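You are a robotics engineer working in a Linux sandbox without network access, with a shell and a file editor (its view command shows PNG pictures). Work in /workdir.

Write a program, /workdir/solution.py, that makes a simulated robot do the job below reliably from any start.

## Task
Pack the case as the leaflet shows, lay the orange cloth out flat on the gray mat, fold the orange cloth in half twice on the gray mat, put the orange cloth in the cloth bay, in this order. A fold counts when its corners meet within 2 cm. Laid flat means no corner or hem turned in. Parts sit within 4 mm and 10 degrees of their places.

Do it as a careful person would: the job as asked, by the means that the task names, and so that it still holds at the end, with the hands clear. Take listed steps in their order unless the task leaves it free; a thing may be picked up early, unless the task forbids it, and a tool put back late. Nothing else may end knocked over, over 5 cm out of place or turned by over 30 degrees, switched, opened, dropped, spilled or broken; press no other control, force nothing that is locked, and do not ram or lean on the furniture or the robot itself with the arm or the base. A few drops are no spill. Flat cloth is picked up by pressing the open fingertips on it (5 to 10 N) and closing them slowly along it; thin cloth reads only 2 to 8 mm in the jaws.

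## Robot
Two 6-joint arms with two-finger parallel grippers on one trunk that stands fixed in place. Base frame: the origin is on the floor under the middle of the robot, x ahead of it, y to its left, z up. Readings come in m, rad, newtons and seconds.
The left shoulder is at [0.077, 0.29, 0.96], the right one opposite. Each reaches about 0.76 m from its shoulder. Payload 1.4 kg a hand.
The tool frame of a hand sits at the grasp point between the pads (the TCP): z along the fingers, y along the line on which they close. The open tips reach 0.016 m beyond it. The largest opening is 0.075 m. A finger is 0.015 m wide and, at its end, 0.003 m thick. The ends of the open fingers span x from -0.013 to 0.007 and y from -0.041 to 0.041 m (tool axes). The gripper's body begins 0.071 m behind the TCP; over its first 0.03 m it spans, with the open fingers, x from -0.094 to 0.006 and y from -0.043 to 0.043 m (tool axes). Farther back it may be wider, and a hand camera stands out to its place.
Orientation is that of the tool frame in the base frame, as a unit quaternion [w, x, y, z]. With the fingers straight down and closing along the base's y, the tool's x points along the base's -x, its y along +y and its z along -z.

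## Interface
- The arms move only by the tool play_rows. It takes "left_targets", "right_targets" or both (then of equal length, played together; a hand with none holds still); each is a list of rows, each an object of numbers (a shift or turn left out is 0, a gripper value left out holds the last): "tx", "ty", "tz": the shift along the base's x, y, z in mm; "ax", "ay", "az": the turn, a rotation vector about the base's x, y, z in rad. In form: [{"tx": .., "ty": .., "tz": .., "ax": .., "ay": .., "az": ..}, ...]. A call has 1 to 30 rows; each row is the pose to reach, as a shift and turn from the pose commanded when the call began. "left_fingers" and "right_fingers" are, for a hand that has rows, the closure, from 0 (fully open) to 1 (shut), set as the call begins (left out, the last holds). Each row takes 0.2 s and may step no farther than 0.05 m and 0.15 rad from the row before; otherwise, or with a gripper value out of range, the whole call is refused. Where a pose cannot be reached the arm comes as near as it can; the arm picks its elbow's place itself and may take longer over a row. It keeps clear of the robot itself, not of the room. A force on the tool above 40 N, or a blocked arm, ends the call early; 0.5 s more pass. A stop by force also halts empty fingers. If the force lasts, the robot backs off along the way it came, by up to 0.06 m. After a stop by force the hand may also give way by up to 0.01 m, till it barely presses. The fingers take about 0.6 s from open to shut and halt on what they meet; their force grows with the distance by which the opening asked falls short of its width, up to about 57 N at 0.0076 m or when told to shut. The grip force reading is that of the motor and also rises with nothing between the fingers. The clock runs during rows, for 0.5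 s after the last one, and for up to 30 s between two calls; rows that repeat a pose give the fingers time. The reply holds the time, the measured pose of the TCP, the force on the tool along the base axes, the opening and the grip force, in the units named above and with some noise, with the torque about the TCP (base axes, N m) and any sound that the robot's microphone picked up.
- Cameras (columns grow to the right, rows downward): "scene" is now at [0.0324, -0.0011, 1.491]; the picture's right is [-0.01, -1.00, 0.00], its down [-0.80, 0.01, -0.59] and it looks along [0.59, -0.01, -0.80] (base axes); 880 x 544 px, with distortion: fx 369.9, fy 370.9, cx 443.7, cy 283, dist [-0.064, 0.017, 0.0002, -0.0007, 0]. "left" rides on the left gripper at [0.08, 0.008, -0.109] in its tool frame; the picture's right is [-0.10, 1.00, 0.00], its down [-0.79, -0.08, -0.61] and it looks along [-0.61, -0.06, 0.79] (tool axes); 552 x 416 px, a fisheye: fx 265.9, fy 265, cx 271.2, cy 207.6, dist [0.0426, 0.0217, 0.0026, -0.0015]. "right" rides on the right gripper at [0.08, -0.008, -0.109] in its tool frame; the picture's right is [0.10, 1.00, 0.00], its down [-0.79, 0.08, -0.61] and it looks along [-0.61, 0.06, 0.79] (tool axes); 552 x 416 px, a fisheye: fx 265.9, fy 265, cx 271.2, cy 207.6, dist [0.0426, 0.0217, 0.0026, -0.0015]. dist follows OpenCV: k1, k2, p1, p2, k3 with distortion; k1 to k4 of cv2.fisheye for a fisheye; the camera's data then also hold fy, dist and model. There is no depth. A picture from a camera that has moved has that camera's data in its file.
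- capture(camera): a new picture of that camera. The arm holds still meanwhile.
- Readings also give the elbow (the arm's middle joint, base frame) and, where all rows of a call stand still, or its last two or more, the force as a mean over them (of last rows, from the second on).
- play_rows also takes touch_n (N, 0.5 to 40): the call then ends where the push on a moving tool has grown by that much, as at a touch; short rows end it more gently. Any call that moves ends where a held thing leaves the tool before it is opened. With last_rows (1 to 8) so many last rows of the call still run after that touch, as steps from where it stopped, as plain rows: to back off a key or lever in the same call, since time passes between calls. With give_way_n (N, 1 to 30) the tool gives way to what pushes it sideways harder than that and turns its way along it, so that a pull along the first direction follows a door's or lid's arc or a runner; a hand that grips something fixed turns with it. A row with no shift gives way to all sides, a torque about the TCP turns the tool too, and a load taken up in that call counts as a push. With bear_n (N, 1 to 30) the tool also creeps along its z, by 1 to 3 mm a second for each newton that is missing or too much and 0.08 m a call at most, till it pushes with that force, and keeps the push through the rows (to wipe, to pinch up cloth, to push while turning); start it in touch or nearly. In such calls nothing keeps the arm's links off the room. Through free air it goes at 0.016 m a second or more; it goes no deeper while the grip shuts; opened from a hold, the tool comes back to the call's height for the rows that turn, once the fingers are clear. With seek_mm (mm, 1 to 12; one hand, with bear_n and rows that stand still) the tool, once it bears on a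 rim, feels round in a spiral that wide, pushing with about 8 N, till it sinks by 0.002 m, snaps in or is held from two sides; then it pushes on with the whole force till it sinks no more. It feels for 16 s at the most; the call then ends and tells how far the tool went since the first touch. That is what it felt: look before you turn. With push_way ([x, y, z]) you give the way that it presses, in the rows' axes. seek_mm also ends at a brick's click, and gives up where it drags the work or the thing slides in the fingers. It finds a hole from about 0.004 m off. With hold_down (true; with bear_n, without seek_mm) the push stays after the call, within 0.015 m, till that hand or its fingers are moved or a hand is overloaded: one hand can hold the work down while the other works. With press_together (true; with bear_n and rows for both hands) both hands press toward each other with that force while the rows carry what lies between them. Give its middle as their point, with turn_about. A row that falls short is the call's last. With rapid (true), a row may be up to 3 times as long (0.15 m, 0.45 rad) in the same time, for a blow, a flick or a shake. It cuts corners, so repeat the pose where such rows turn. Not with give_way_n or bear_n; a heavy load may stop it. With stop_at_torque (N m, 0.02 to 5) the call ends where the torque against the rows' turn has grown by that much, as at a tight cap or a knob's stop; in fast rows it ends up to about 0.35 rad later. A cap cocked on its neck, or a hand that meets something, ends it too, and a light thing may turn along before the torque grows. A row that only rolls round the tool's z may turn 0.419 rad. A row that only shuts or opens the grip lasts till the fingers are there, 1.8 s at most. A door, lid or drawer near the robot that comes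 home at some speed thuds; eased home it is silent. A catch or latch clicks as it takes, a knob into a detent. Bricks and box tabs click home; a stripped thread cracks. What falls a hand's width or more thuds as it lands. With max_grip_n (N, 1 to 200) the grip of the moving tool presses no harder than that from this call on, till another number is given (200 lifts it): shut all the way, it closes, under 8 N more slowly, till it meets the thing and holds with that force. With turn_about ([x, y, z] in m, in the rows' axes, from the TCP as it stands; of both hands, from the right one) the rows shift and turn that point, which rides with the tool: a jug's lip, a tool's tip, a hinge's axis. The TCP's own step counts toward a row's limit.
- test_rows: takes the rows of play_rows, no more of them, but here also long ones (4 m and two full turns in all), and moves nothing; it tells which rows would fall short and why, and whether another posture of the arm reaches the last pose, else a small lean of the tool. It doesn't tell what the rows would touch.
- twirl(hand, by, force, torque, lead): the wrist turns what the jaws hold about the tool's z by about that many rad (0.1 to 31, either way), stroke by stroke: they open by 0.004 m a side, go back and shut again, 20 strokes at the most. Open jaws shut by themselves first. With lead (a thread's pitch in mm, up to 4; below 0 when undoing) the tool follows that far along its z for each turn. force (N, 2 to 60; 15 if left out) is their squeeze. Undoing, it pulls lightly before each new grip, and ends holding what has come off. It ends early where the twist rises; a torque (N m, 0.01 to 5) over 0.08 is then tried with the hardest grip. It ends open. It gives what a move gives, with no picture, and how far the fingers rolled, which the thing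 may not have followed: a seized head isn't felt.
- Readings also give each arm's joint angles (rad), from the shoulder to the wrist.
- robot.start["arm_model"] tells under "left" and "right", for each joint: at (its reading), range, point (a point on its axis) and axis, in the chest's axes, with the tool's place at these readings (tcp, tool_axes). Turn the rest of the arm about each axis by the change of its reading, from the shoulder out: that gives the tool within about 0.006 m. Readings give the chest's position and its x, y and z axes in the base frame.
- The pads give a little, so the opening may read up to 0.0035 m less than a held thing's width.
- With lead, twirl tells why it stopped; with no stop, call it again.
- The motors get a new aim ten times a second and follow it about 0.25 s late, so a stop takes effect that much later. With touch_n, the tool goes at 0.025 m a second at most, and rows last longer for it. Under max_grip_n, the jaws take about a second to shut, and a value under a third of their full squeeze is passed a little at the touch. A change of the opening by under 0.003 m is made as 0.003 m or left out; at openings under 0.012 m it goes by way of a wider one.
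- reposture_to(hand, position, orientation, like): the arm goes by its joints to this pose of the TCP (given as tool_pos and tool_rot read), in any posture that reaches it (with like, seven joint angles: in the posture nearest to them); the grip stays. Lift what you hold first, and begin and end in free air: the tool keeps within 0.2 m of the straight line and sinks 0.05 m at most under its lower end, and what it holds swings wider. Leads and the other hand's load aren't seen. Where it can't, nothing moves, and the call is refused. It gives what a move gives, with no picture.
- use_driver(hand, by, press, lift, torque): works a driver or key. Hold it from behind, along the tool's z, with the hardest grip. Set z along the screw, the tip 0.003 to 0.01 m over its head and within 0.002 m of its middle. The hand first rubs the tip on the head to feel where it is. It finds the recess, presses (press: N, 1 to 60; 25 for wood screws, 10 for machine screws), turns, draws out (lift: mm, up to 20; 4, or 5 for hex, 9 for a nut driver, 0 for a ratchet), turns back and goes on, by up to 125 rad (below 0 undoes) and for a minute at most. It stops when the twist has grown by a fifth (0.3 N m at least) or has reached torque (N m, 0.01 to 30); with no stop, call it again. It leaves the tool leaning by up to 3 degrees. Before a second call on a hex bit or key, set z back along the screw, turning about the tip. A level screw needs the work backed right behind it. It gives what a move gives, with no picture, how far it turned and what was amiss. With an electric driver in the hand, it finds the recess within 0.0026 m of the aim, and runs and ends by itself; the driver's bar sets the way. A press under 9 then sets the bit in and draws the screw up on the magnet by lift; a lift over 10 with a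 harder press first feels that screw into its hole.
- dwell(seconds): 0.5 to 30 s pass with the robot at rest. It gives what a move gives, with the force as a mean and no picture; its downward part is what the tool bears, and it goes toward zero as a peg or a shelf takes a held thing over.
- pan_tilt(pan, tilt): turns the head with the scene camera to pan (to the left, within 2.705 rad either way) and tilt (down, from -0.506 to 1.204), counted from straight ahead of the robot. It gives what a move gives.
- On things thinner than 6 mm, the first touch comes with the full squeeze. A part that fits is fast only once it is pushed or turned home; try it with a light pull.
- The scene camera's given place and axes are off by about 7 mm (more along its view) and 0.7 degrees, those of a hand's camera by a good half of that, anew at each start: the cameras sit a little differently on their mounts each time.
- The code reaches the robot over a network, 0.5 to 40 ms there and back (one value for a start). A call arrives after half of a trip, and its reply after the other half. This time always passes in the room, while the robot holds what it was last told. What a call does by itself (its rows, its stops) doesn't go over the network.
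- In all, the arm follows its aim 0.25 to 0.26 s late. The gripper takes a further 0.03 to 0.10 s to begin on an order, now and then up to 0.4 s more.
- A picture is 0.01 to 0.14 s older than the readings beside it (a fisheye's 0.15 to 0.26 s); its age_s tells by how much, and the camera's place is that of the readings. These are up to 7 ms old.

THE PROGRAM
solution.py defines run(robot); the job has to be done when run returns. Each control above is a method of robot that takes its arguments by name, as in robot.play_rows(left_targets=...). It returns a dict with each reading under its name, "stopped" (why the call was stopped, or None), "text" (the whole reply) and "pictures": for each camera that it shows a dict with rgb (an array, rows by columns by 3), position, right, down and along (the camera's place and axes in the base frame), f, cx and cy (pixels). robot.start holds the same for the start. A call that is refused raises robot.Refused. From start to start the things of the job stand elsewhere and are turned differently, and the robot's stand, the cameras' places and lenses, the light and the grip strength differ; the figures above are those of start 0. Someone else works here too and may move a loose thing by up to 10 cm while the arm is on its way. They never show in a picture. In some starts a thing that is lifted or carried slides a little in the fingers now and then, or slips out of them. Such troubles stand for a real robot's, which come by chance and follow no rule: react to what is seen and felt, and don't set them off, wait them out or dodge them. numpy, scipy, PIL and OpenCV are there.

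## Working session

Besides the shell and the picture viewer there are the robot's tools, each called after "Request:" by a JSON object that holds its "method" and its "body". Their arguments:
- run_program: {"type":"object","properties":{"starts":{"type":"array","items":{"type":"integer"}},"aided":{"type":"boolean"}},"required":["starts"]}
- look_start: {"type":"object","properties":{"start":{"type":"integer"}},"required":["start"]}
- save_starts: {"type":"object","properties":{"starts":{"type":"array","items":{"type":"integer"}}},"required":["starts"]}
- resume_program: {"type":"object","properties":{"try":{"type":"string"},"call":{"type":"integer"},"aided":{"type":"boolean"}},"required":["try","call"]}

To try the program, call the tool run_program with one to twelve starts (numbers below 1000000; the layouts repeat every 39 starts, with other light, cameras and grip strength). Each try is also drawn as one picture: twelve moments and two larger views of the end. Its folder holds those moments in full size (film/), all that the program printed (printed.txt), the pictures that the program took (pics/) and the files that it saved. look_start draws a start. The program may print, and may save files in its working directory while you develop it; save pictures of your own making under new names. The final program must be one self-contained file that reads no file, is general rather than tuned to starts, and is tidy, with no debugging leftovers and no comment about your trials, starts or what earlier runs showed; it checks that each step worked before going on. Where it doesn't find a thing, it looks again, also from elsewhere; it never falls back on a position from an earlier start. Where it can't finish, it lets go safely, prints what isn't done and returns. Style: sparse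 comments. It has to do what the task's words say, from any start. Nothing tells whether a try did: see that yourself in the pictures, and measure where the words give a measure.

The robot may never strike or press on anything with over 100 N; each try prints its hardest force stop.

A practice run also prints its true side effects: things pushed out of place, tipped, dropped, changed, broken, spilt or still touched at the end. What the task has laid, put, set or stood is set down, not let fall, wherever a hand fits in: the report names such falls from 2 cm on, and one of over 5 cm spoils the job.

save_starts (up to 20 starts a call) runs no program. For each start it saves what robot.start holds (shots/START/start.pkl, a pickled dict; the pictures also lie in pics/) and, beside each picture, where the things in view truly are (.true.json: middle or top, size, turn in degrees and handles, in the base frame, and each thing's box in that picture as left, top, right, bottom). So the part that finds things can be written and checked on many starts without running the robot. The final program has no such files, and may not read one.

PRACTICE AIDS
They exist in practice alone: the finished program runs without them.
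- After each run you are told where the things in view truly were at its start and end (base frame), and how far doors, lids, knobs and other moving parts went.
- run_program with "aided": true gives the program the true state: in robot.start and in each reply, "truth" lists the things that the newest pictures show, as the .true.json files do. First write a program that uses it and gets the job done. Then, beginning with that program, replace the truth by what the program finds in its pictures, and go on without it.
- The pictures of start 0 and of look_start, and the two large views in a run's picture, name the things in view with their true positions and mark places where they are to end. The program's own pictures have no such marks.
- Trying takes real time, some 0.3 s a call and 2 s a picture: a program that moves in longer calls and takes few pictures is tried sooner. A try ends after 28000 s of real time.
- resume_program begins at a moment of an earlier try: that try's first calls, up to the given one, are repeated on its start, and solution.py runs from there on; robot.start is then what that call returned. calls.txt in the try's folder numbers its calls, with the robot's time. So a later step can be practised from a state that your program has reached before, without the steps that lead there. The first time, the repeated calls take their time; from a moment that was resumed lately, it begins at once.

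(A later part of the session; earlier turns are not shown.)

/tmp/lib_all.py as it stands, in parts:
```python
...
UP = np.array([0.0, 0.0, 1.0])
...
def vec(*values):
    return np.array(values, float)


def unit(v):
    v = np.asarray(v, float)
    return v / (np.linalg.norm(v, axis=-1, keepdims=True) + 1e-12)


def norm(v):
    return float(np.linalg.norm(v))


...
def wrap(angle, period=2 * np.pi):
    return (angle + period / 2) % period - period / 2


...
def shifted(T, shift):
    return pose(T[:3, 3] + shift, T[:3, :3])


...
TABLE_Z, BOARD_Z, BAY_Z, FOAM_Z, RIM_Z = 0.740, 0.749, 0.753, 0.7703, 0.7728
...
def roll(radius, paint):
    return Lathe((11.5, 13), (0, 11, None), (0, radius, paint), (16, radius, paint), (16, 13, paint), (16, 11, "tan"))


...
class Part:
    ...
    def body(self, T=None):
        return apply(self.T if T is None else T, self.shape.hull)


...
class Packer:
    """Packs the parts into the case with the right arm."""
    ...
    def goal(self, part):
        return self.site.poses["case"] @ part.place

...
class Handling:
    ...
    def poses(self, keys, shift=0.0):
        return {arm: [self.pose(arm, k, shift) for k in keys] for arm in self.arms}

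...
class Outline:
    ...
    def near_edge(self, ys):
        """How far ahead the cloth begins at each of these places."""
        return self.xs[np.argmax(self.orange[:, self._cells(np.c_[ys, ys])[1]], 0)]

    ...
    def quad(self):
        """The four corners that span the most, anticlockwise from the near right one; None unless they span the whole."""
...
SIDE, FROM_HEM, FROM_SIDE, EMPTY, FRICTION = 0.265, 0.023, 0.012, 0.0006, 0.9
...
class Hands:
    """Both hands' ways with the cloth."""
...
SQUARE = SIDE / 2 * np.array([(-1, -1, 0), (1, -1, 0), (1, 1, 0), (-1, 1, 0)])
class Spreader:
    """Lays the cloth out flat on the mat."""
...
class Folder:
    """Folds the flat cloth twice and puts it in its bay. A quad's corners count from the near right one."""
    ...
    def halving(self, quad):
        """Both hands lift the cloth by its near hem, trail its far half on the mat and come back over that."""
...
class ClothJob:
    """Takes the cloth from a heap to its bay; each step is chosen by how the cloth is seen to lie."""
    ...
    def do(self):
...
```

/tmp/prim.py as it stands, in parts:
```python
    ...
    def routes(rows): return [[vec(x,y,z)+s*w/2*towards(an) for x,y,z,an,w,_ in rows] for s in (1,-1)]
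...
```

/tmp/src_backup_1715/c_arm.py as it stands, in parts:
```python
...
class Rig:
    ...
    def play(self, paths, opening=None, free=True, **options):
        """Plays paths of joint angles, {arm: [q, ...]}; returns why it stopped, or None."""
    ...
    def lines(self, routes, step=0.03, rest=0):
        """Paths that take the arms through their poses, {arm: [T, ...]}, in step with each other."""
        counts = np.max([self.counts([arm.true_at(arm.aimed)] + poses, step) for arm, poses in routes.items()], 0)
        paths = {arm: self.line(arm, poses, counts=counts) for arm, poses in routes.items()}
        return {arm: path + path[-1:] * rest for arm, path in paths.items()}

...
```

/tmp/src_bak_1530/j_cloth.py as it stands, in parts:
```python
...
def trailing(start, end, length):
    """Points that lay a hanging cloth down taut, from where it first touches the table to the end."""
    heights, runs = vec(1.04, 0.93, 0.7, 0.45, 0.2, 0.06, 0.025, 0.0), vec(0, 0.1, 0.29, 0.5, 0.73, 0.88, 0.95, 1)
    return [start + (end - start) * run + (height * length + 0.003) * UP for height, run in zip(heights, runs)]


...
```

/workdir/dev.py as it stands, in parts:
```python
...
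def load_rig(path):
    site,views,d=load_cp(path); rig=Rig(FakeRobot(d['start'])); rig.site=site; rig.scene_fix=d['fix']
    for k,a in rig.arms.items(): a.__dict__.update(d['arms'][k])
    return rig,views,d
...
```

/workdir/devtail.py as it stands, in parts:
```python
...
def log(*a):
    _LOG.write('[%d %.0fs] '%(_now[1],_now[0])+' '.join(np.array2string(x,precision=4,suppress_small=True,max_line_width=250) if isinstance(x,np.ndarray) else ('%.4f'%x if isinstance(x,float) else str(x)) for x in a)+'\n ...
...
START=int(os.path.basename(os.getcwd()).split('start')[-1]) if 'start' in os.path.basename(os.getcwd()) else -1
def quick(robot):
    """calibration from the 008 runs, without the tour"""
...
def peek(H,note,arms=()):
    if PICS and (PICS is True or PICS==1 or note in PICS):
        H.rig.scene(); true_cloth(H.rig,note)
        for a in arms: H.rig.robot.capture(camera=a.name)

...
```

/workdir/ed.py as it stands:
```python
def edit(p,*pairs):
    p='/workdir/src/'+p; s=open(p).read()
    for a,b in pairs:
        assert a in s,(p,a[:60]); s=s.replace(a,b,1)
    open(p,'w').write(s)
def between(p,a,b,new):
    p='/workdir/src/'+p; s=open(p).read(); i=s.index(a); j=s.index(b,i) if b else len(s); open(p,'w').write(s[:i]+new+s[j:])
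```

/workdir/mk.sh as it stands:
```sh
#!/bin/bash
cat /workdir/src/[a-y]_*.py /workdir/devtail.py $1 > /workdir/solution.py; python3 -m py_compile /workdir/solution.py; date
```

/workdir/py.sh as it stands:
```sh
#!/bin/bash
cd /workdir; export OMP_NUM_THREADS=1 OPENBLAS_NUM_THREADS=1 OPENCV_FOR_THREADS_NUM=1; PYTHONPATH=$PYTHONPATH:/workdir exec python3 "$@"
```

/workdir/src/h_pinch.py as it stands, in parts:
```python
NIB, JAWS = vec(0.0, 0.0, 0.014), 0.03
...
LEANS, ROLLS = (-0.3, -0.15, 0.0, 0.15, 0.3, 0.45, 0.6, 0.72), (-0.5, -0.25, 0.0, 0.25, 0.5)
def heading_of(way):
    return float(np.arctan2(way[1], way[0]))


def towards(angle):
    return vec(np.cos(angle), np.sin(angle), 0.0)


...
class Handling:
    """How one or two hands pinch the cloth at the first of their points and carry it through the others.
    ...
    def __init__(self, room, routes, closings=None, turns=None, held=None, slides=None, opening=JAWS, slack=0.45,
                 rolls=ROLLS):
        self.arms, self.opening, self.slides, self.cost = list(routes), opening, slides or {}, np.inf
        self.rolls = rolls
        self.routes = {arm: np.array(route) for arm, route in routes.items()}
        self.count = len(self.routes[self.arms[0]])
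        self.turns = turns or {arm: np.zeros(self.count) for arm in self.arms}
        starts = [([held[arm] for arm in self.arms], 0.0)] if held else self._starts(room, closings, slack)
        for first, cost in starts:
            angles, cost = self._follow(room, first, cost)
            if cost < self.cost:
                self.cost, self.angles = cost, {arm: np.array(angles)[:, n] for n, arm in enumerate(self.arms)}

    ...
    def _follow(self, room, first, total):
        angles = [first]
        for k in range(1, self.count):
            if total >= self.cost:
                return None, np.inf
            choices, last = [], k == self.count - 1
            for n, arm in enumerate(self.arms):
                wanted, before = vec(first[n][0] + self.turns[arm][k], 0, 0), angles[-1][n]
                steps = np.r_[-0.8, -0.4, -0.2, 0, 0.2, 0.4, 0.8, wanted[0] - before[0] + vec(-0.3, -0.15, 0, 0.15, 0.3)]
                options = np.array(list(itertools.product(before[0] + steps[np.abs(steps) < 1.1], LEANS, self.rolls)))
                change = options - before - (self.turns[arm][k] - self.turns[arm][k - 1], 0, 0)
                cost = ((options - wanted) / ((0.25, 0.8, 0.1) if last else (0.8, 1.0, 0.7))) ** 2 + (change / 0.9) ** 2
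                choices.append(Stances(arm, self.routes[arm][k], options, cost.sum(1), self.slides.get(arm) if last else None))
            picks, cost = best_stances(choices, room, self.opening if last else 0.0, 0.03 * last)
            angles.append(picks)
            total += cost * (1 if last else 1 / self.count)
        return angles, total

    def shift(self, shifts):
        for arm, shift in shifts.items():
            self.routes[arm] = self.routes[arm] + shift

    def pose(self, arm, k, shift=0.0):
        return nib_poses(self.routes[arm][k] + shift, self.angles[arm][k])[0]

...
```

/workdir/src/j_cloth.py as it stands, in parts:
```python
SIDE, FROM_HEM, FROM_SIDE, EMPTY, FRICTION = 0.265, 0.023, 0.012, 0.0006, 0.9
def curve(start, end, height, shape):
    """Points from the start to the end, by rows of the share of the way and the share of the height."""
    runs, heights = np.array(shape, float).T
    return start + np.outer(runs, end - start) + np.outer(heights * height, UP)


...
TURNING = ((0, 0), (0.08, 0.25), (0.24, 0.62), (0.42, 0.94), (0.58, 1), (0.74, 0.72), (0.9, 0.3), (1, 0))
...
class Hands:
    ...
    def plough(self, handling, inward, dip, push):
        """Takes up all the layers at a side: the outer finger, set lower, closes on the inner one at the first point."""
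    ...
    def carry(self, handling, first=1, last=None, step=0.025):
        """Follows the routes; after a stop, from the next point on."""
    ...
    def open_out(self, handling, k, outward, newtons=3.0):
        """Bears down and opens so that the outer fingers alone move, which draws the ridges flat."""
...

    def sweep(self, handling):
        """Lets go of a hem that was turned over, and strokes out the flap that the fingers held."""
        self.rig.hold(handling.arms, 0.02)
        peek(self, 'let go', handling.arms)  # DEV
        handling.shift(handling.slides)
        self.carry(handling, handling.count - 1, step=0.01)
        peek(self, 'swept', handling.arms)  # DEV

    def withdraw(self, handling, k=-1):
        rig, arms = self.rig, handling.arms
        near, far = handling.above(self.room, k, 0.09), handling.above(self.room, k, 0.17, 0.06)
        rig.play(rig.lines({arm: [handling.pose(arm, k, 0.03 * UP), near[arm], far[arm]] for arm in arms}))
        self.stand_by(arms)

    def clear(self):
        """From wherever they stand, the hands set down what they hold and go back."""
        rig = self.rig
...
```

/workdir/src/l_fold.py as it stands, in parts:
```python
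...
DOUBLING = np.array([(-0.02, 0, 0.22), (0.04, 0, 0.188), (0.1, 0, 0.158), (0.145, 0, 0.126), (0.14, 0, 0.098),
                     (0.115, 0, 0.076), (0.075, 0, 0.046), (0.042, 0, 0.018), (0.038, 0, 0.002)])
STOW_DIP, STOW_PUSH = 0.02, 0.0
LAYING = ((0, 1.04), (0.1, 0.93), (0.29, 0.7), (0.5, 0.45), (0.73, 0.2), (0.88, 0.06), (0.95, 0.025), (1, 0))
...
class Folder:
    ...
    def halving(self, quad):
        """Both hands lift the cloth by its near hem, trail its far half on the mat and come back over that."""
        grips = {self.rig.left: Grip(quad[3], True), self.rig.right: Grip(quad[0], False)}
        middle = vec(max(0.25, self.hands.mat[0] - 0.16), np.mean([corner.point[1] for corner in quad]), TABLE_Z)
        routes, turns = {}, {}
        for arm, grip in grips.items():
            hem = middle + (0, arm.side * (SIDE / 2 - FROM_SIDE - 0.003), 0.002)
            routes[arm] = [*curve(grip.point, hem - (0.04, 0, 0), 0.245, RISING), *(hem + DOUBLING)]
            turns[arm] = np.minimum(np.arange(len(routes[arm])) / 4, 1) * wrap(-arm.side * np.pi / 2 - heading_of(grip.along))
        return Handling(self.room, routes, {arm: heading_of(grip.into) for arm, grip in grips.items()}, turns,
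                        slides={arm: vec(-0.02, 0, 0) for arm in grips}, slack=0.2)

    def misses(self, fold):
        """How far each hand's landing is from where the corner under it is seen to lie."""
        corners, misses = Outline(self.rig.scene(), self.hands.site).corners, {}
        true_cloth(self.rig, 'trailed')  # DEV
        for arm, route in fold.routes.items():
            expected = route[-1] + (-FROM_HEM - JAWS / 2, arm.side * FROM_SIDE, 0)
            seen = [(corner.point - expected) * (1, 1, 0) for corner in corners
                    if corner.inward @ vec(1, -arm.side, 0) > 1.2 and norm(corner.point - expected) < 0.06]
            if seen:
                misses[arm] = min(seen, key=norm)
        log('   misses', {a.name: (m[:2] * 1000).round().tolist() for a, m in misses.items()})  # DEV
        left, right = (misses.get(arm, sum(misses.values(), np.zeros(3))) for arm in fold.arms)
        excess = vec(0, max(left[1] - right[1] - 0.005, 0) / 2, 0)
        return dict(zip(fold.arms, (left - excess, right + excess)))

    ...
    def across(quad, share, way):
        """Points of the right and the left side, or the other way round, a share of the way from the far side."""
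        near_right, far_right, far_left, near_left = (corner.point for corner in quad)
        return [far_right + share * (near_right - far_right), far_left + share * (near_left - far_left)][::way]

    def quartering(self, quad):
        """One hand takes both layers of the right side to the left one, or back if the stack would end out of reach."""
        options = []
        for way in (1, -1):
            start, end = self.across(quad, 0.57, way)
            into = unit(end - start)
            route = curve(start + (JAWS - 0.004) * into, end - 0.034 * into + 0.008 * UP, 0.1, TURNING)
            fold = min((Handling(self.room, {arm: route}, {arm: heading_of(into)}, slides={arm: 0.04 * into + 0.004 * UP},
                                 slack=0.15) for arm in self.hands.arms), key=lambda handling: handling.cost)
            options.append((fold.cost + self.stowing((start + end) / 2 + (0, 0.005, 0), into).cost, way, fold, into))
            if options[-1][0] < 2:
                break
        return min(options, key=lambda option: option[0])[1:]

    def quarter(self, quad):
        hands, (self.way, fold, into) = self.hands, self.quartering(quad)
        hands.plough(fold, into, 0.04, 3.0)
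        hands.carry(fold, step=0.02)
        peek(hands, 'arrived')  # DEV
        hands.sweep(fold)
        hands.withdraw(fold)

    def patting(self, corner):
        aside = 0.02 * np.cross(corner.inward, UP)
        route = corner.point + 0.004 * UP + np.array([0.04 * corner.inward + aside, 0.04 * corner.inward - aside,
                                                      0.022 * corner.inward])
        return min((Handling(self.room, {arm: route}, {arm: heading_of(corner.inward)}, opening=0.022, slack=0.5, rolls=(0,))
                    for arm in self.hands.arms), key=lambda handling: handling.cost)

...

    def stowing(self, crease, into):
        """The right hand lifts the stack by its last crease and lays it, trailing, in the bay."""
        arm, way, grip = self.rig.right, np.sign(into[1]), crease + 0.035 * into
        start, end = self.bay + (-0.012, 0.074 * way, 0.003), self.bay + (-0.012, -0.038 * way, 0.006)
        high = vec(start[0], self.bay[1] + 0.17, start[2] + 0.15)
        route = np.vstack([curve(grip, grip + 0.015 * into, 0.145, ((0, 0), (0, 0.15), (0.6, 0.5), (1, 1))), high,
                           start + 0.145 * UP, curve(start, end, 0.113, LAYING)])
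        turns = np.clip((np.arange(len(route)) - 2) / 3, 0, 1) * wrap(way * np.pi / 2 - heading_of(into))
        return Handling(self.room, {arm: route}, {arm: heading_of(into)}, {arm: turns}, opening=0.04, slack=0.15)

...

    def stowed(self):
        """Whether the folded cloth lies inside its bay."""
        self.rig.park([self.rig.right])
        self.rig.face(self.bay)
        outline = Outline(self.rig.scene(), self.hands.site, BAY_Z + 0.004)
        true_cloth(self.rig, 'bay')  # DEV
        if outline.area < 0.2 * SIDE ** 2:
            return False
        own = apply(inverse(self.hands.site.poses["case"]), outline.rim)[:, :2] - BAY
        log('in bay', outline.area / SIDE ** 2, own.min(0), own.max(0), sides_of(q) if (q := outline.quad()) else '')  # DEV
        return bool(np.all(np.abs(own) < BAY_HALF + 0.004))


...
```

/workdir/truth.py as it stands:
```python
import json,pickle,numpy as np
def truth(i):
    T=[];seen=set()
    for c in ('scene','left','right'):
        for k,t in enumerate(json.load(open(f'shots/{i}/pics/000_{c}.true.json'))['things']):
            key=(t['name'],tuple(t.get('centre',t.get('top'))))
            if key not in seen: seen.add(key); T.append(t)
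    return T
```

```bash
cd /workdir; cp -r src /tmp/src_backup_1800; cat > e_tmp.py <<'E'
from ed import *
edit('h_pinch.py',
("""    held gives the stances of hands that hold it already, slides how far they go on from the last point.\"\"\"""",
 """    held gives the stances of hands that hold it already, slides how far they go on from the last point, and dips, for
    each point, toward which side and how far they should roll.\"\"\""""),
("                 rolls=ROLLS):","                 rolls=ROLLS, dips=None):"),
("        self.rolls = rolls\n",""),
("        self.turns = turns or","        self.rolls, self.dips = np.array(rolls), np.zeros((self.count, 3)) if dips is None else dips\n        self.turns = turns or"),
("""                wanted, before = vec(first[n][0] + self.turns[arm][k], 0, 0), angles[-1][n]
""","""                yaw, before = first[n][0] + self.turns[arm][k], angles[-1][n]
                wanted = vec(yaw, 0, towards(yaw + np.pi / 2) @ self.dips[k])
"""),
("LEANS, self.rolls)))","LEANS, wanted[2] + self.rolls)))"),
)
edit('l_fold.py',
("(0.115, 0, 0.076), (0.075, 0, 0.046), (0.042, 0, 0.018), (0.038, 0, 0.002)])","(0.112, 0, 0.076), (0.066, 0, 0.046), (0.026, 0, 0.018), (0.021, 0, 0.002)])"),
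("STOW_DIP, STOW_PUSH = 0.02, 0.0","STOW_J, STOW_DIP, STOW_PUSH, TRAIL = 0.044, 0.0, 3.0, 0.7"),
("max(0.25, self.hands.mat[0] - 0.16)","max(0.265, self.hands.mat[0] - 0.145)"),
("(-FROM_HEM - JAWS / 2, arm.side * FROM_SIDE, 0)","(-DOUBLING[-1, 0], arm.side * FROM_SIDE, 0)"),
)
between('l_fold.py','    def quartering(','    def patting(','''    def quartering(self, quad):
        """One hand takes both layers of the right side to the left one, or back, with its fingertips trailing."""
        options = []
        for way, arm in ((1, self.rig.left), (-1, self.rig.right), (1, self.rig.right), (-1, self.rig.left)):
            start, end = self.across(quad, 0.52, way)
            into, trail = unit(end - start), TRAIL * (way == arm.side)
            route = curve(start + (JAWS - 0.004) * into, end - 0.03 * into + 0.008 * UP, 0.1, TURNING)
            fold = Handling(self.room, {arm: route}, {arm: heading_of(into)}, slides={arm: 0.04 * into + 0.004 * UP},
                            slack=0.15, dips=np.outer((0, 0, 0.2, 0.5, 0.8, 1, 1, 1), trail * into))
            hem = np.interp(0.5 + 0.3 * way, (0, 1), (quad[0].point[1], quad[3].point[1]))
            stow = self.stowing(vec(quad[0].point[0], hem, TABLE_Z), np.cross(into, way * UP))
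            log('   quartering', way, arm.name, fold.cost, stow.cost)  # DEV
            options.append((fold.cost + 0.5 * stow.cost + 4 * (not trail), way, fold, into))
            if options[-1][0] < 5:
                break
        return min(options, key=lambda option: option[0])[1:]

    def quarter(self, quad):
        hands, (self.way, fold, into) = self.hands, self.quartering(quad)
        hands.plough(fold, into, 0.04, 3.0)
        hands.carry(fold, step=0.02)
        peek(hands, 'arrived')  # DEV
        hands.sweep(fold)
        hands.withdraw(fold)

''')
between('l_fold.py','    def stowing(','    def stowed(','''    def stowing(self, hem, into):
        """The right hand lifts the stack by the hems of its near side and lays it, trailing, in the bay."""
        arm, grip = self.rig.right, hem + (STOW_J - 0.005) * into
        start, end = self.bay + (0, -0.074, 0.003), self.bay + (0, 0.028, 0.006)
        high = vec(start[0], self.bay[1] + 0.17, start[2] + 0.145)
        route = np.vstack([curve(grip, grip + 0.03 * into, 0.14, ((0, 0), (0, 0.15), (0.5, 0.5), (1, 1))), high,
                           start + 0.14 * UP, curve(start, end, 0.1, LAYING)])
        turns = np.clip((np.arange(len(route)) - 2) / 3, 0, 1) * wrap(-np.pi / 2 - heading_of(into))
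        return Handling(self.room, {arm: route}, {arm: heading_of(into)}, {arm: turns}, opening=STOW_J, slack=0.15)

    def stow(self, quad):
        hands, near = self.hands, quad[3].point - quad[0].point
        hem, into = quad[0].point + (0.5 + 0.1 * self.way) * near, np.cross(unit(near), UP)
        hem[0] = hands.outline.near_edge(hem[1] + np.linspace(-0.012, 0.012, 9)).min()
        stow = self.stowing(hem, into)
        hands.plough(stow, into, STOW_DIP, STOW_PUSH)
        hands.carry(stow, 1, 3, step=0.02)  # DEV
        peek(hands, 'lifted', stow.arms)  # DEV
        hands.carry(stow, 4, step=0.02)
        peek(hands, 'arrived')  # DEV
        hands.open_out(stow, -1, {self.rig.right: vec(0, 1, 0)})
        hands.withdraw(stow)

''')
between('j_cloth.py','    def sweep(','    def withdraw(','''    def sweep(self, handling):
        """Lets go of a hem that was turned over, stands the fingers up around its flap and strokes that out."""
        (arm,), rig = handling.arms, self.rig
        ahead, rolled = unit(handling.slides[arm] * (1, 1, 0)), handling.pose(arm, -1)
        aside = rolled[:3, 1] * np.sign(rolled[2, 1]) * (abs(rolled[2, 1]) > 0.2)
        for opening in (0.012, 0.024):
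            rig.play(rig.lines({arm: [shifted(rolled, opening / 2 * aside)]}), opening, free=False)
        peek(self, 'let go', handling.arms)  # DEV
        handling.angles[arm][-1, 2] = 0.0
        rig.play(rig.lines({arm: [handling.pose(arm, -1, 0.004 * ahead * norm(aside) + 0.001 * UP)]}, rest=1), free=False)
        peek(self, 'upright', handling.arms)  # DEV
        handling.shift(handling.slides)
        self.carry(handling, handling.count - 1, step=0.01)
        peek(self, 'swept', handling.arms)  # DEV

''')
E
python3 e_tmp.py; sed -n '/^class Rig/,$p' src/c_arm.py | sed -n 1,175p; cat /tmp/t3.py
```

```text
class Rig:
    """The robot, moved and seen in the frame of the workplace."""

    ROW_KEYS = ("tx", "ty", "tz", "ax", "ay", "az")

    def __init__(self, robot):
        self.robot = robot
        self.arms = {name: Arm(name, robot.start) for name in HANDS}
        self.left, self.right = self.arms["left"], self.arms["right"]
        self.site, self.reply, self.scene_fix = None, robot.start, np.eye(4)

    def _take(self, reply):
        self.reply = reply
        for arm in self.arms.values():
            arm.take(reply)
        return reply

    def _rows(self, arm, poses):
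        return [dict(zip(self.ROW_KEYS, map(float, gap(arm.command, T) * (1e3, 1e3, 1e3, 1, 1, 1)))) for T in poses]

    @staticmethod
    def _commands(arm, path, pace):
        """Poses to command for a path of joint angles, each joint led by what its friction holds it back."""
        poses, last, way = [], arm.command, arm.way
        for before, q in zip([arm.aimed] + path, path):
            way = np.clip(way + (q - before) / 0.0015, -1, 1)
            T = arm.chain.forward(q + arm.lag * way)[0]
            step = gap(last, T)
            last = nudged(last, step / max(1.0, norm(step[:3]) / 0.049 / pace, norm(step[3:]) / 0.148 / pace))
            poses.append(last)
        return poses, way

    def play(self, paths, opening=None, free=True, **options):
        """Plays paths of joint angles, {arm: [q, ...]}; returns why it stopped, or None."""
        count = max(len(path) for path in paths.values())
        for first in range(0, count, 30):
            call, plans = dict(options), {}
            for arm, path in paths.items():
                path = (list(path) + [path[-1]] * count)[first:min(first + 30, count)]
                plans[arm] = (arm.command, path[-1], *self._commands(arm, path, 3 if options.get("rapid") else 1))
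                call[arm.name + "_targets"] = self._rows(arm, plans[arm][2])
                width = opening.get(arm) if isinstance(opening, dict) else opening
                if width is not None:
                    call[arm.name + "_fingers"] = float(np.clip(1 - width / OPEN, 0, 1))
            reply = self._take(self.robot.play_rows(**call))
            stopped = reply["stopped"] or ("as far as the arm can" in reply["text"] and "the arm fell short") or None
            for arm, (began, goal, poses, way) in plans.items():
                if stopped:
                    arm.rest_at(arm.read if "measured" in stopped else self._command_at_stop(arm, [began] + poses))
                else:
                    arm.command, arm.aimed, arm.way = poses[-1], goal, way
                    if free:
                        self._trim(arm, goal)
            if stopped:
                return stopped
        return None

    @staticmethod
    def _command_at_stop(arm, poses):
        line = np.array([T[:3, 3] for T in poses])
        nearest = poses[int(np.argmin(np.linalg.norm(line - arm.read[:3, 3], axis=1)))]
        way = unit(line[-1] - line[0])
        return shifted(nearest, way * (way @ (arm.read[:3, 3] - nearest[:3, 3])))

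    @staticmethod
    def _trim(arm, goal):
        """Puts a part of the last miss down to a commanded pose that is not where it was thought to be."""
        miss = gap(arm.chain.forward(goal)[0], arm.read)
        arm.command = nudged(arm.command, miss * (0.8 if norm(miss[:3]) > 0.006 else 0.25))

    @staticmethod
    def counts(marks, step):
        """Rows needed between the poses, each a step (or 3.5 times that in rad) long."""
        ways = [gap(a, b) for a, b in zip(marks, marks[1:])]
        return [int(np.ceil(max(norm(way[:3]) / step, norm(way[3:]) / min(3.5 * step + 0.02, 0.12), 1e-6)))
                for way in ways]

    def line(self, arm, poses, step=0.03, start=None, counts=None):
        """Joint angles along straight lines through the poses."""
        path, q = [], arm.aimed if start is None else start
        marks = [arm.true_at(q)] + list(poses)
        for now, T, count in zip(marks, poses, self.counts(marks, step) if counts is None else counts):
            for k in range(count):
                q, margin = arm.joints_for(nudged(now, gap(now, T) * (k + 1) / count), q)
                if margin < -0.03:
                    raise Unfinished("a pose is out of the %s arm's reach" % arm.name)
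                path.append(q)
        return path

    def lines(self, routes, step=0.03, rest=0):
        """Paths that take the arms through their poses, {arm: [T, ...]}, in step with each other."""
        counts = np.max([self.counts([arm.true_at(arm.aimed)] + poses, step) for arm, poses in routes.items()], 0)
        paths = {arm: self.line(arm, poses, counts=counts) for arm, poses in routes.items()}
        return {arm: path + path[-1:] * rest for arm, path in paths.items()}

    def swing(self, arm, T, step=0.04, start=None):
        """Joint angles along an easy arc to the pose."""
        q = arm.aimed if start is None else start
        goal, margin = arm.joints_for(T)
        if margin < -0.03:
            raise Unfinished("a pose is out of the %s arm's reach" % arm.name)
        marks = [arm.chain.forward(q + (goal - q) * s)[0] for s in np.linspace(0, 1, 7)]
        ways = np.array([gap(a, b) for a, b in zip(marks, marks[1:])])
        cost = np.maximum(np.linalg.norm(ways[:, :3], axis=1) / step, np.linalg.norm(ways[:, 3:], axis=1) / (3 * step))
        count = int(np.ceil(6 * cost.max() + 1e-6))
        return [q + (goal - q) * s for s in np.r_[np.arange(1, count), count - 0.3, count] / count]

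    def move(self, arm, poses, step=0.03, opening=None, rest=0, **options):
        path = self.line(arm, poses, step)
        return self.play({arm: path + path[-1:] * rest}, opening, **options)

    def go(self, goals, opening=None, step=0.04):
        return self.play({arm: (path := self.swing(arm, T, step)) + path[-1:] for arm, T in goals.items()}, opening)

    def hold(self, arms, opening=None, rows=1, **options):
        """Stands still, so that the fingers can act."""
        call = dict(options)
        for arm in arms:
            call[arm.name + "_targets"] = [{"tx": 0.0}] * rows
            if opening is not None:
                call[arm.name + "_fingers"] = float(np.clip(1 - opening / OPEN, 0, 1))
        return self._take(self.robot.play_rows(**call))

    def line_up(self, arm, T, tolerance, tries=4):
        """Comes down onto a pose by the same short way each time, aiming off by what it missed the time before."""
        aim, aside = T, 0.002 * unit(np.cross(UP, T[:3, 3] - arm.base))
        for _ in range(tries):
            top = shifted(aim, aside + 0.007 * UP)
            stopped = self.move(arm, [top, top, shifted(aim, 0.004 * UP), aim], 0.02, rest=1, free=False)
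            miss = gap(arm.T, T)
            log('   line up', miss * 1000)  # DEV
            if stopped or norm(miss[:3] * (1, 1, 0.4)) < tolerance:
                break
            aim = nudged(aim, miss * (0.85 if norm(miss[:3]) > 0.0025 else 0.4))
        return stopped

    def reachable(self, arm, path):
        """Whether the robot itself finds these joint angles in reach and clear of its own body."""
        picks = [path[i] for i in np.unique(np.linspace(0, len(path) - 1, 30).astype(int))]
        rows = self._rows(arm, [arm.chain.forward(q)[0] for q in picks])
        try:
            return "short" not in self.robot.test_rows(**{arm.name + "_targets": rows})["text"]
        except self.robot.Refused:
            return False

    def snapshot(self, arm):
        view = View(self.robot.capture(camera=arm.name)["pictures"][arm.name])
        arm.set_reading(view.told @ inverse(arm.told_mount), arm.q)
        view.q, view.heading, view.opening = arm.q, arm.heading, arm.width
        return view

    def look(self, arm, covers=(), pressing=False):
        """A picture from the arm's camera. The fixtures in it refine what is known of the arm, unless a load bends it."""
        return self.register(arm, self.snapshot(arm), covers, pressing)

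    def register(self, arm, view, covers=(), pressing=False):
        view.T = arm.T @ arm.mount
        arm.hide_fingers(view)
        open_view = view.blind
        for body in covers:
            view.cover(body)
        cov = 2 * arm.doubt() + (spread(0.003, 0.012) if pressing else spread(0.0007, 0.003))
        vague = np.sqrt(np.trace(cov[3:, 3:])) > 0.014
        fit = self.site.locate(view, arm.at, cov, search=vague)
        if not fit.good and not vague:
            fit = self.site.locate(view, arm.at, 9 * cov, search=True)
        if fit.good and not pressing:
            arm.learn(view.T @ inverse(arm.mount), fit.information / 2)
            view.T = arm.T @ arm.mount
        view.tool, view.blind, view.located = view.T @ inverse(arm.mount), open_view, fit.good
        return view

    def scene(self):
        view = View(self.robot.capture(camera="scene")["pictures"]["scene"])
        view.T = view.told @ self.scene_fix
from dev import *
from types import SimpleNamespace as NS
def quad_of(pts):
    pts=np.array(pts); m=pts.mean(0)
    return [NS(point=p,inward=unit(unit(pts[k-1]-p)+unit(pts[(k+1)%4]-p))) for k,p in enumerate(pts)]
mats=[(0.345,-0.01),(0.345,0.19),(0.395,0.09),(0.445,0.14)]
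for s in (7,):
  for mx,my in mats:
    rig,views,d=load_rig('runs/032_start%d/cp_smooth.pkl'%s); M=rig.site.poses['mat']; sh=vec(mx,my,0)-M[:3,3]*(1,1,0)
    for k in rig.site.poses: rig.site.poses[k]=shifted(rig.site.poses[k],sh)
    P=Packer(rig); bodies=[p.body(P.goal(p))[::3] for p in P.parts]
    H=Hands(rig,bodies); S=Spreader(H); F=Folder(H); out=[]
    for mid in (S.bounds[0]-(0.03,0.005,0),S.bounds[1]+(0.005,0.005,0)):
        q=mid+SQUARE; t=time.time(); h=F.halving(quad_of(q))
        print(mx,my,'h %.1f %.1fs'%(h.cost,time.time()-t),[h.angles[a][[0,5,9,-1]].round(2).tolist() for a in h.arms] if h.feasible else '')
```

```bash
cd /workdir; cat > /tmp/t4.py <<'E'
from dev import *
import dev
from types import SimpleNamespace as NS
def quad_of(pts):
    pts=np.array(pts); m=pts.mean(0)
    return [NS(point=p,inward=unit(unit(pts[k-1]-p)+unit(pts[(k+1)%4]-p))) for k,p in enumerate(pts)]
mats=[(0.345,-0.01),(0.345,0.04),(0.345,0.14),(0.345,0.19),(0.395,0.09),(0.395,0.19),(0.445,0.09),(0.445,0.14)]
for s in (7,):
  for mx,my in mats:
    rig,views,d=load_rig('runs/032_start%d/cp_smooth.pkl'%s); M=rig.site.poses['mat']; sh=vec(mx,my,0)-M[:3,3]*(1,1,0)
    for k in rig.site.poses: rig.site.poses[k]=shifted(rig.site.poses[k],sh)
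    P=Packer(rig); bodies=[p.body(P.goal(p))[::3] for p in P.parts]
    H=Hands(rig,bodies); S=Spreader(H); F=Folder(H); out=[]
    mid=(S.bounds[0]+S.bounds[1])/2
    q=mid+SQUARE; t=time.time(); h=F.halving(quad_of(q))
    x=h.routes[rig.left][-1][0]-0.021-0.015
    q[:,0]=[x,x+SIDE/2,x+SIDE/2,x]
    t=time.time(); way,f,into=F.quartering(quad_of(q)); a=f.arms[0]
    print(mx,my,'h %.1f x %.3f y %.3f'%(h.cost,x,mid[1]),'way',way,a.name,'%.1f %.1fs'%(f.cost,time.time()-t),f.angles[a][[0,3,5,-1]].round(2).tolist())
    st=F.stowing(vec(x,mid[1]+way*0.6*SIDE/2,TABLE_Z),vec(1,0,0))
    print('    stow %.1f'%st.cost,st.angles[rig.right][[0,3,5,-1]].round(2).tolist() if st.feasible else '')
E
./py.sh /tmp/t4.py 2>&1 | cut -c1-200
```

```text
0.345 -0.01 h 0.2 x 0.250 y 0.035 way 1 left 0.0 0.3s [[0.0, 0.0, 0.0], [0.0, 0.0, 0.35], [0.0, 0.0, 0.7], [0.0, 0.0, 0.7]]
    stow 0.1 [[1.57, 0.0, 0.0], [1.05, 0.3, 0.0], [0.0, 0.15, 0.0], [0.0, 0.0, 0.0]]
0.345 0.04 h 0.2 x 0.250 y 0.065 way 1 left 0.0 0.3s [[0.0, 0.0, 0.0], [0.0, 0.0, 0.35], [0.0, 0.0, 0.7], [0.0, 0.0, 0.7]]
    stow 0.1 [[1.57, 0.15, 0.0], [1.05, 0.3, 0.0], [0.0, 0.15, 0.0], [0.0, 0.0, 0.0]]
0.345 0.14 h 0.2 x 0.250 y 0.103 way 1 left 0.0 0.2s [[0.0, 0.0, 0.0], [0.0, 0.0, 0.35], [0.0, 0.0, 0.7], [0.0, 0.0, 0.7]]
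    stow 0.2 [[1.57, 0.3, 0.0], [1.05, 0.45, 0.0], [0.0, 0.15, 0.0], [0.0, 0.0, 0.0]]
0.345 0.19 h 0.1 x 0.250 y 0.153 way 1 left 0.0 0.3s [[0.0, 0.0, 0.0], [0.0, 0.0, 0.35], [0.0, 0.0, 0.7], [0.0, 0.0, 0.7]]
    stow 0.4 [[1.57, 0.45, 0.0], [1.05, 0.6, 0.0], [0.0, 0.15, 0.0], [0.0, 0.0, 0.0]]
0.395 0.09 h 0.2 x 0.250 y 0.065 way 1 left 0.0 0.3s [[0.0, 0.0, 0.0], [0.0, 0.0, 0.35], [0.0, 0.0, 0.7], [0.0, 0.0, 0.7]]
    stow 0.1 [[1.57, 0.15, 0.0], [1.05, 0.3, 0.0], [0.0, 0.15, 0.0], [0.0, 0.0, 0.0]]
0.395 0.19 h 0.1 x 0.250 y 0.153 way 1 left 0.0 0.3s [[0.0, 0.0, 0.0], [0.0, 0.0, 0.35], [0.0, 0.0, 0.7], [0.0, 0.0, 0.7]]
    stow 0.4 [[1.57, 0.45, 0.0], [1.05, 0.6, 0.0], [0.0, 0.3, 0.0], [0.0, 0.0, 0.0]]
0.445 0.09 h 0.2 x 0.285 y 0.065 way 1 left 0.0 0.3s [[0.0, 0.0, 0.0], [0.0, 0.0, 0.35], [0.0, 0.0, 0.7], [0.0, 0.0, 0.7]]
    stow 0.2 [[1.57, 0.3, 0.0], [1.05, 0.45, 0.0], [0.0, 0.3, 0.0], [0.0, 0.0, 0.0]]
0.445 0.14 h 0.2 x 0.285 y 0.103 way 1 left 0.0 0.3s [[0.0, 0.0, 0.0], [0.0, 0.0, 0.35], [0.0, 0.0, 0.7], [0.0, 0.0, 0.7]]
    stow 0.4 [[1.57, 0.45, 0.0], [1.05, 0.6, 0.0], [0.0, 0.3, 0.0], [0.0, 0.15, 0.0]]
```

```bash
cd /workdir; cat > /tmp/x.py <<'E'
PICS=('arrived','swept','closing','lifted','let go','upright','opened')
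STOW_J,STOW_DIP,STOW_PUSH={7:(0.044,0,3),8:(0.044,-0.03,3),14:(0.036,0.03,3),19:(0.052,0.0,3)}.get(START,(0.044,0,3))
def packed_bodies(rig):
    P=Packer(rig); return [p.body(P.goal(p))[::3] for p in P.parts]
def experiment(robot):
    rig=quick(robot); ClothJob(rig,packed_bodies(rig)).do(); log('DONE')
E
./mk.sh /tmp/x.py
```

```text
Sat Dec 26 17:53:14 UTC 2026
```

Request:
{"method": "run_program", "body": {"starts": [7,8,14,19], "aided": true}}

```text
start 7: the program ran to its end; ended at 312 s after 188 calls; force stops 0; side effects: none; picture: runs/036_start7/film.png
truly, at the start (base frame, m): splicing block middle [0.474, -0.631, 0.755], turned 26.0 degrees; leader roll middle [0.389, -0.611, 0.748], turned 139.0 degrees; leader roll middle [0.383, -0.499, 0.757], turned -84.0 degrees; splicing roll middle [0.292, -0.558, 0.753], turned -172.0 degrees; head brush middle [0.461, -0.47, 0.784], turned 12.0 degrees; oil bottle middle [0.252, -0.619, 0.777], turned -132.0 degrees; head cleaner bottle middle [0.519, -0.488, 0.787], turned -111.0 degrees; swab tube middle [0.355, -0.419, 0.788], turned 50.0 degrees; orange cloth middle [0.414, 0.115, 0.757], its own corners [[0.416, 0.23, 0.741], [0.421, 0.134, 0.741], [0.478, 0.009, 0.741], [0.332, 0.11, 0.741]], 27% lying open; gray mat top [0.395, 0.04, 0.74], turned -90.0 degrees; cloth bay top [0.458, -0.282, 0.753], turned -90.0 degrees; case board middle [0.395, -0.36, 0.744], turned -90.0 degrees; tape care case middle [0.395, -0.282, 0.774], turned -90.0 degrees
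truly, at the end (base frame, m): splicing block middle [0.474, -0.631, 0.755], turned 26.0 degrees; leader roll middle [0.389, -0.611, 0.748], turned 139.0 degrees; leader roll middle [0.383, -0.499, 0.757], turned -84.0 degrees; splicing roll middle [0.292, -0.558, 0.753], turned -172.0 degrees; head brush middle [0.461, -0.47, 0.784], turned 12.0 degrees; oil bottle middle [0.252, -0.619, 0.777], turned -132.0 degrees; head cleaner bottle middle [0.519, -0.488, 0.787], turned -111.0 degrees; swab tube middle [0.355, -0.419, 0.788], turned 50.0 degrees; orange cloth middle [0.44, -0.296, 0.762], its own corners [[0.486, -0.247, 0.754], [0.49, -0.233, 0.755], [0.502, -0.237, 0.762], [0.504, -0.232, 0.753]], 23% lying open; gray mat top [0.395, 0.04, 0.74], turned -90.0 degrees; cloth bay top [0.458, -0.282, 0.753], turned -90.0 degrees; case board middle [0.395, -0.36, 0.744], turned -90.0 degrees; tape care case middle [0.395, -0.282, 0.774], turned -90.0 degrees

start 8: the program ran to its end; ended at 410 s after 249 calls; force stops 0; side effects: none; picture: runs/036_start8/film.png
truly, at the start (base frame, m): splicing block middle [0.353, -0.403, 0.763], turned -85.0 degrees; leader roll middle [0.307, -0.282, 0.757], turned -90.0 degrees; leader roll middle [0.209, -0.29, 0.757], turned -173.0 degrees; splicing roll middle [0.416, -0.377, 0.757], turned -11.0 degrees; head brush middle [0.304, -0.408, 0.775], turned 63.0 degrees; oil bottle middle [0.299, -0.477, 0.777], turned -165.0 degrees; head cleaner bottle middle [0.487, -0.463, 0.778], turned 113.0 degrees; swab tube middle [0.404, -0.467, 0.779], turned -71.0 degrees; orange cloth middle [0.301, 0.241, 0.758], its own corners [[0.289, 0.354, 0.742], [0.305, 0.265, 0.741], [0.369, 0.173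, 0.741], [0.227, 0.194, 0.741]], 23% lying open; gray mat top [0.345, 0.19, 0.74], turned -90.0 degrees; cloth bay top [0.408, -0.132, 0.753], turned -90.0 degrees; case board middle [0.345, -0.21, 0.744], turned -90.0 degrees; tape care case middle [0.345, -0.132, 0.774], turned -90.0 degrees; case leaflet middle [0.667, -0.024, 0.873], turned -80.0 degrees; blue t-shirt middle [0.635, -0.396, 0.775], its own corners (two of the hem, then the upper outer ends) [[0.63, -0.477, 0.742], [0.612, -0.401, 0.741], [0.733, -0.38, 0.741], [0.562, -0.457, 0.743]], the middle of its top edge [0.688, -0.304, 0.742], 17% lying open
truly, at the end (base frame, m): splicing block middle [0.353, -0.403, 0.763], turned -85.0 degrees; leader roll middle [0.307, -0.282, 0.757], turned -90.0 degrees; leader roll middle [0.209, -0.29, 0.757], turned -173.0 degrees; splicing roll middle [0.416, -0.377, 0.757], turned -11.0 degrees; head brush middle [0.304, -0.408, 0.775], turned 63.0 degrees; oil bottle middle [0.299, -0.477, 0.777], turned -165.0 degrees; head cleaner bottle middle [0.487, -0.463, 0.778], turned 113.0 degrees; swab tube middle [0.404, -0.467, 0.779], turned -71.0 degrees; orange cloth middle [0.394, -0.154, 0.763], its own corners [[0.326, -0.1, 0.754], [0.427, -0.077, 0.754], [0.434, -0.097, 0.754], [0.334, -0.098, 0.758]], 22% lying open; gray mat top [0.345, 0.19, 0.74], turned -90.0 degrees; cloth bay top [0.408, -0.132, 0.753], turned -90.0 degrees

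start 14: the program ran to its end; ended at 200 s after 109 calls; force stops 0; side effects: none; picture: runs/036_start14/film.png
truly, at the start (base frame, m): splicing block middle [0.511, -0.567, 0.755], turned -23.0 degrees; leader roll middle [0.322, -0.386, 0.757], turned -176.0 degrees; leader roll middle [0.249, -0.382, 0.757], turned -94.0 degrees; splicing roll middle [0.512, -0.372, 0.757], turned 104.0 degrees; head brush middle [0.424, -0.572, 0.775], turned -146.0 degrees; oil bottle middle [0.441, -0.395, 0.786], turned 39.0 degrees; head cleaner bottle middle [0.339, -0.573, 0.778], turned -35.0 degrees; swab tube middle [0.379, -0.535, 0.755], turned 23.0 degrees; orange cloth middle [0.332, 0.104, 0.757], its own corners [[0.341, 0.222, 0.743], [0.343, 0.125, 0.741], [0.399, 0.035, 0.741], [0.235, 0.097, 0.74]], 28% lying open; gray mat top [0.395, 0.09, 0.74], turned -90.0 degrees; cloth bay top [0.458, -0.232, 0.753], turned -90.0 degrees; case board middle [0.395, -0.31, 0.744], turned -90.0 degrees; tape care case middle [0.395, -0.232, 0.774], turned -90.0 degrees
truly, at the end (base frame, m): splicing block middle [0.511, -0.567, 0.755], turned -23.0 degrees; leader roll middle [0.322, -0.386, 0.757], turned -176.0 degrees; leader roll middle [0.249, -0.382, 0.757], turned -94.0 degrees; splicing roll middle [0.512, -0.372, 0.757], turned 104.0 degrees; head brush middle [0.424, -0.572, 0.775], turned -146.0 degrees; oil bottle middle [0.441, -0.395, 0.786], turned 39.0 degrees; head cleaner bottle middle [0.339, -0.573, 0.778], turned -35.0 degrees; swab tube middle [0.379, -0.535, 0.755], turned 23.0 degrees; orange cloth middle [0.311, 0.074, 0.743], its own corners [[0.249, 0.209, 0.741], [0.245, -0.056, 0.741], [0.247, -0.059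, 0.741], [0.257, 0.203, 0.743]], 48% lying open; gray mat top [0.395, 0.09, 0.74], turned -90.0 degrees; cloth bay top [0.458, -0.232, 0.753], turned -90.0 degrees; tape care case middle [0.395, -0.232, 0.774], turned -90.0 degrees; case board middle [0.395, -0.31, 0.744], turned -90.0 degrees; case leaflet middle [0.684, -0.158, 0.873], turned -88.0 degrees
: experiment(robot)
         ~~~~~~~~~~^^^^^^^
  File "solution.py", line 2703, in experiment
    rig=quick(robot); ClothJob(rig,packed_bodies(rig)).do(); log('DONE')
                      ~~~~~~~~~~~~~~~~~~~~~~~~~~~~~~~~~~~^^
  File "solution.py", line 2611, in do
    if self.step():
       ~~~~~~~~~^^
  File "solution.py", line 2592, in step
    if self.folds: log('BADFOLD', self.folds); DEVSTOP()  # DEV
                                               ~~~~~~~^^
  File "solution.py", line 2697, in DEVSTOP
    def DEVSTOP(): raise DevStop()
                   ^^^^^^^^^^^^^^^
<run_path>.DevStop

start 19: the program ran to its end; ended at 606 s after 328 calls; force stops 0; side effects: none; picture: runs/036_start19/film.png
truly, at the start (base frame, m): splicing block middle [0.546, -0.522, 0.755], turned 172.0 degrees; leader roll middle [0.312, -0.448, 0.756], turned 87.0 degrees; leader roll middle [0.297, -0.342, 0.757], turned -153.0 degrees; splicing roll middle [0.529, -0.344, 0.757], turned -16.0 degrees; head brush middle [0.518, -0.414, 0.784], turned 116.0 degrees; oil bottle middle [0.413, -0.331, 0.786], turned -119.0 degrees; head cleaner bottle middle [0.595, -0.348, 0.787], turned 126.0 degrees; swab tube middle [0.435, -0.509, 0.779], turned -155.0 degrees; orange cloth middle [0.396, 0.195, 0.754], its own corners [[0.374, 0.287, 0.741], [0.415, 0.22, 0.741], [0.476, 0.126, 0.741], [0.303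, 0.143, 0.741]], 29% lying open; gray mat top [0.445, 0.14, 0.74], turned -90.0 degrees; cloth bay top [0.508, -0.182, 0.753], turned -90.0 degrees; case board middle [0.445, -0.26, 0.744], turned -90.0 degrees; tape care case middle [0.445, -0.182, 0.774], turned -90.0 degrees
truly, at the end (base frame, m): splicing block middle [0.546, -0.522, 0.755], turned 172.0 degrees; leader roll middle [0.312, -0.448, 0.756], turned 87.0 degrees; leader roll middle [0.297, -0.342, 0.757], turned -153.0 degrees; splicing roll middle [0.529, -0.344, 0.757], turned -16.0 degrees; head brush middle [0.518, -0.414, 0.784], turned 116.0 degrees; oil bottle middle [0.413, -0.331, 0.786], turned -119.0 degrees; head cleaner bottle middle [0.595, -0.348, 0.787], turned 126.0 degrees; swab tube middle [0.435, -0.509, 0.779], turned -155.0 degrees; orange cloth middle [0.334, 0.166, 0.744], its own corners [[0.265, 0.232, 0.742], [0.263, 0.212, 0.743], [0.262, 0.219, 0.743], [0.276, 0.234, 0.744]], 27% lying open; gray mat top [0.445, 0.14, 0.74], turned -90.0 degrees; cloth bay top [0.508, -0.182, 0.753], turned -90.0 degrees; tape care case middle [0.445, -0.182, 0.774], turned -90.0 degrees; case board middle [0.445, -0.26, 0.744], turned -90.0 degrees
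Trying again: the cloth is out of reach
Trying again: the cloth is out of reach
Trying again: the cloth is out of reach
Trying again: the cloth was moved
Trying again: the arm fell short
Trying again: the cloth was moved
Trying again: the cloth is out of reach
Trying again: the cloth is out of reach
Trying again: the arm fell short
Trying again: the cloth was moved
Trying again: the arm fell short
Trying again: the cloth is out of reach
Trying again: the cloth was moved
Trying again: the cloth is out of reach
Trying again: the arm fell short
Trying again: the cloth is out of reach
Trying again: the cloth is out of reach
Trying again: the cloth is out of reach
Trying again: the cloth is out of reach
Trying again: the cloth is out of reach
Trying again: the cloth was moved
Trying again: the cloth is out of reach
Trying again: the cloth is out of reach
Trying again: the cloth is out of reach
Trying again: the arm fell short
Trying again: the cloth is out of reach
Trying again: the cloth was moved
Trying again: the cloth is out of reach
Trying again: the arm fell short
Trying again: the cloth is out of reach
Trying again: the cloth was moved
Trying again: the arm fell short
Traceback (most recent call last):
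  File "solution.py", line 2658, in run
    try: experiment(robot)
         ~~~~~~~~~~^^^^^^^
  File "solution.py", line 2703, in experiment
    rig=quick(robot); ClothJob(rig,packed_bodies(rig)).do(); log('DONE')
                      ~~~~~~~~~~~~~~~~~~~~~~~~~~~~~~~~~~~^^
  File "solution.py", line 2617, in do
    raise Unfinished("the cloth is not folded and stowed")
<run_path>.Unfinished: the cloth is not folded and stowed
```

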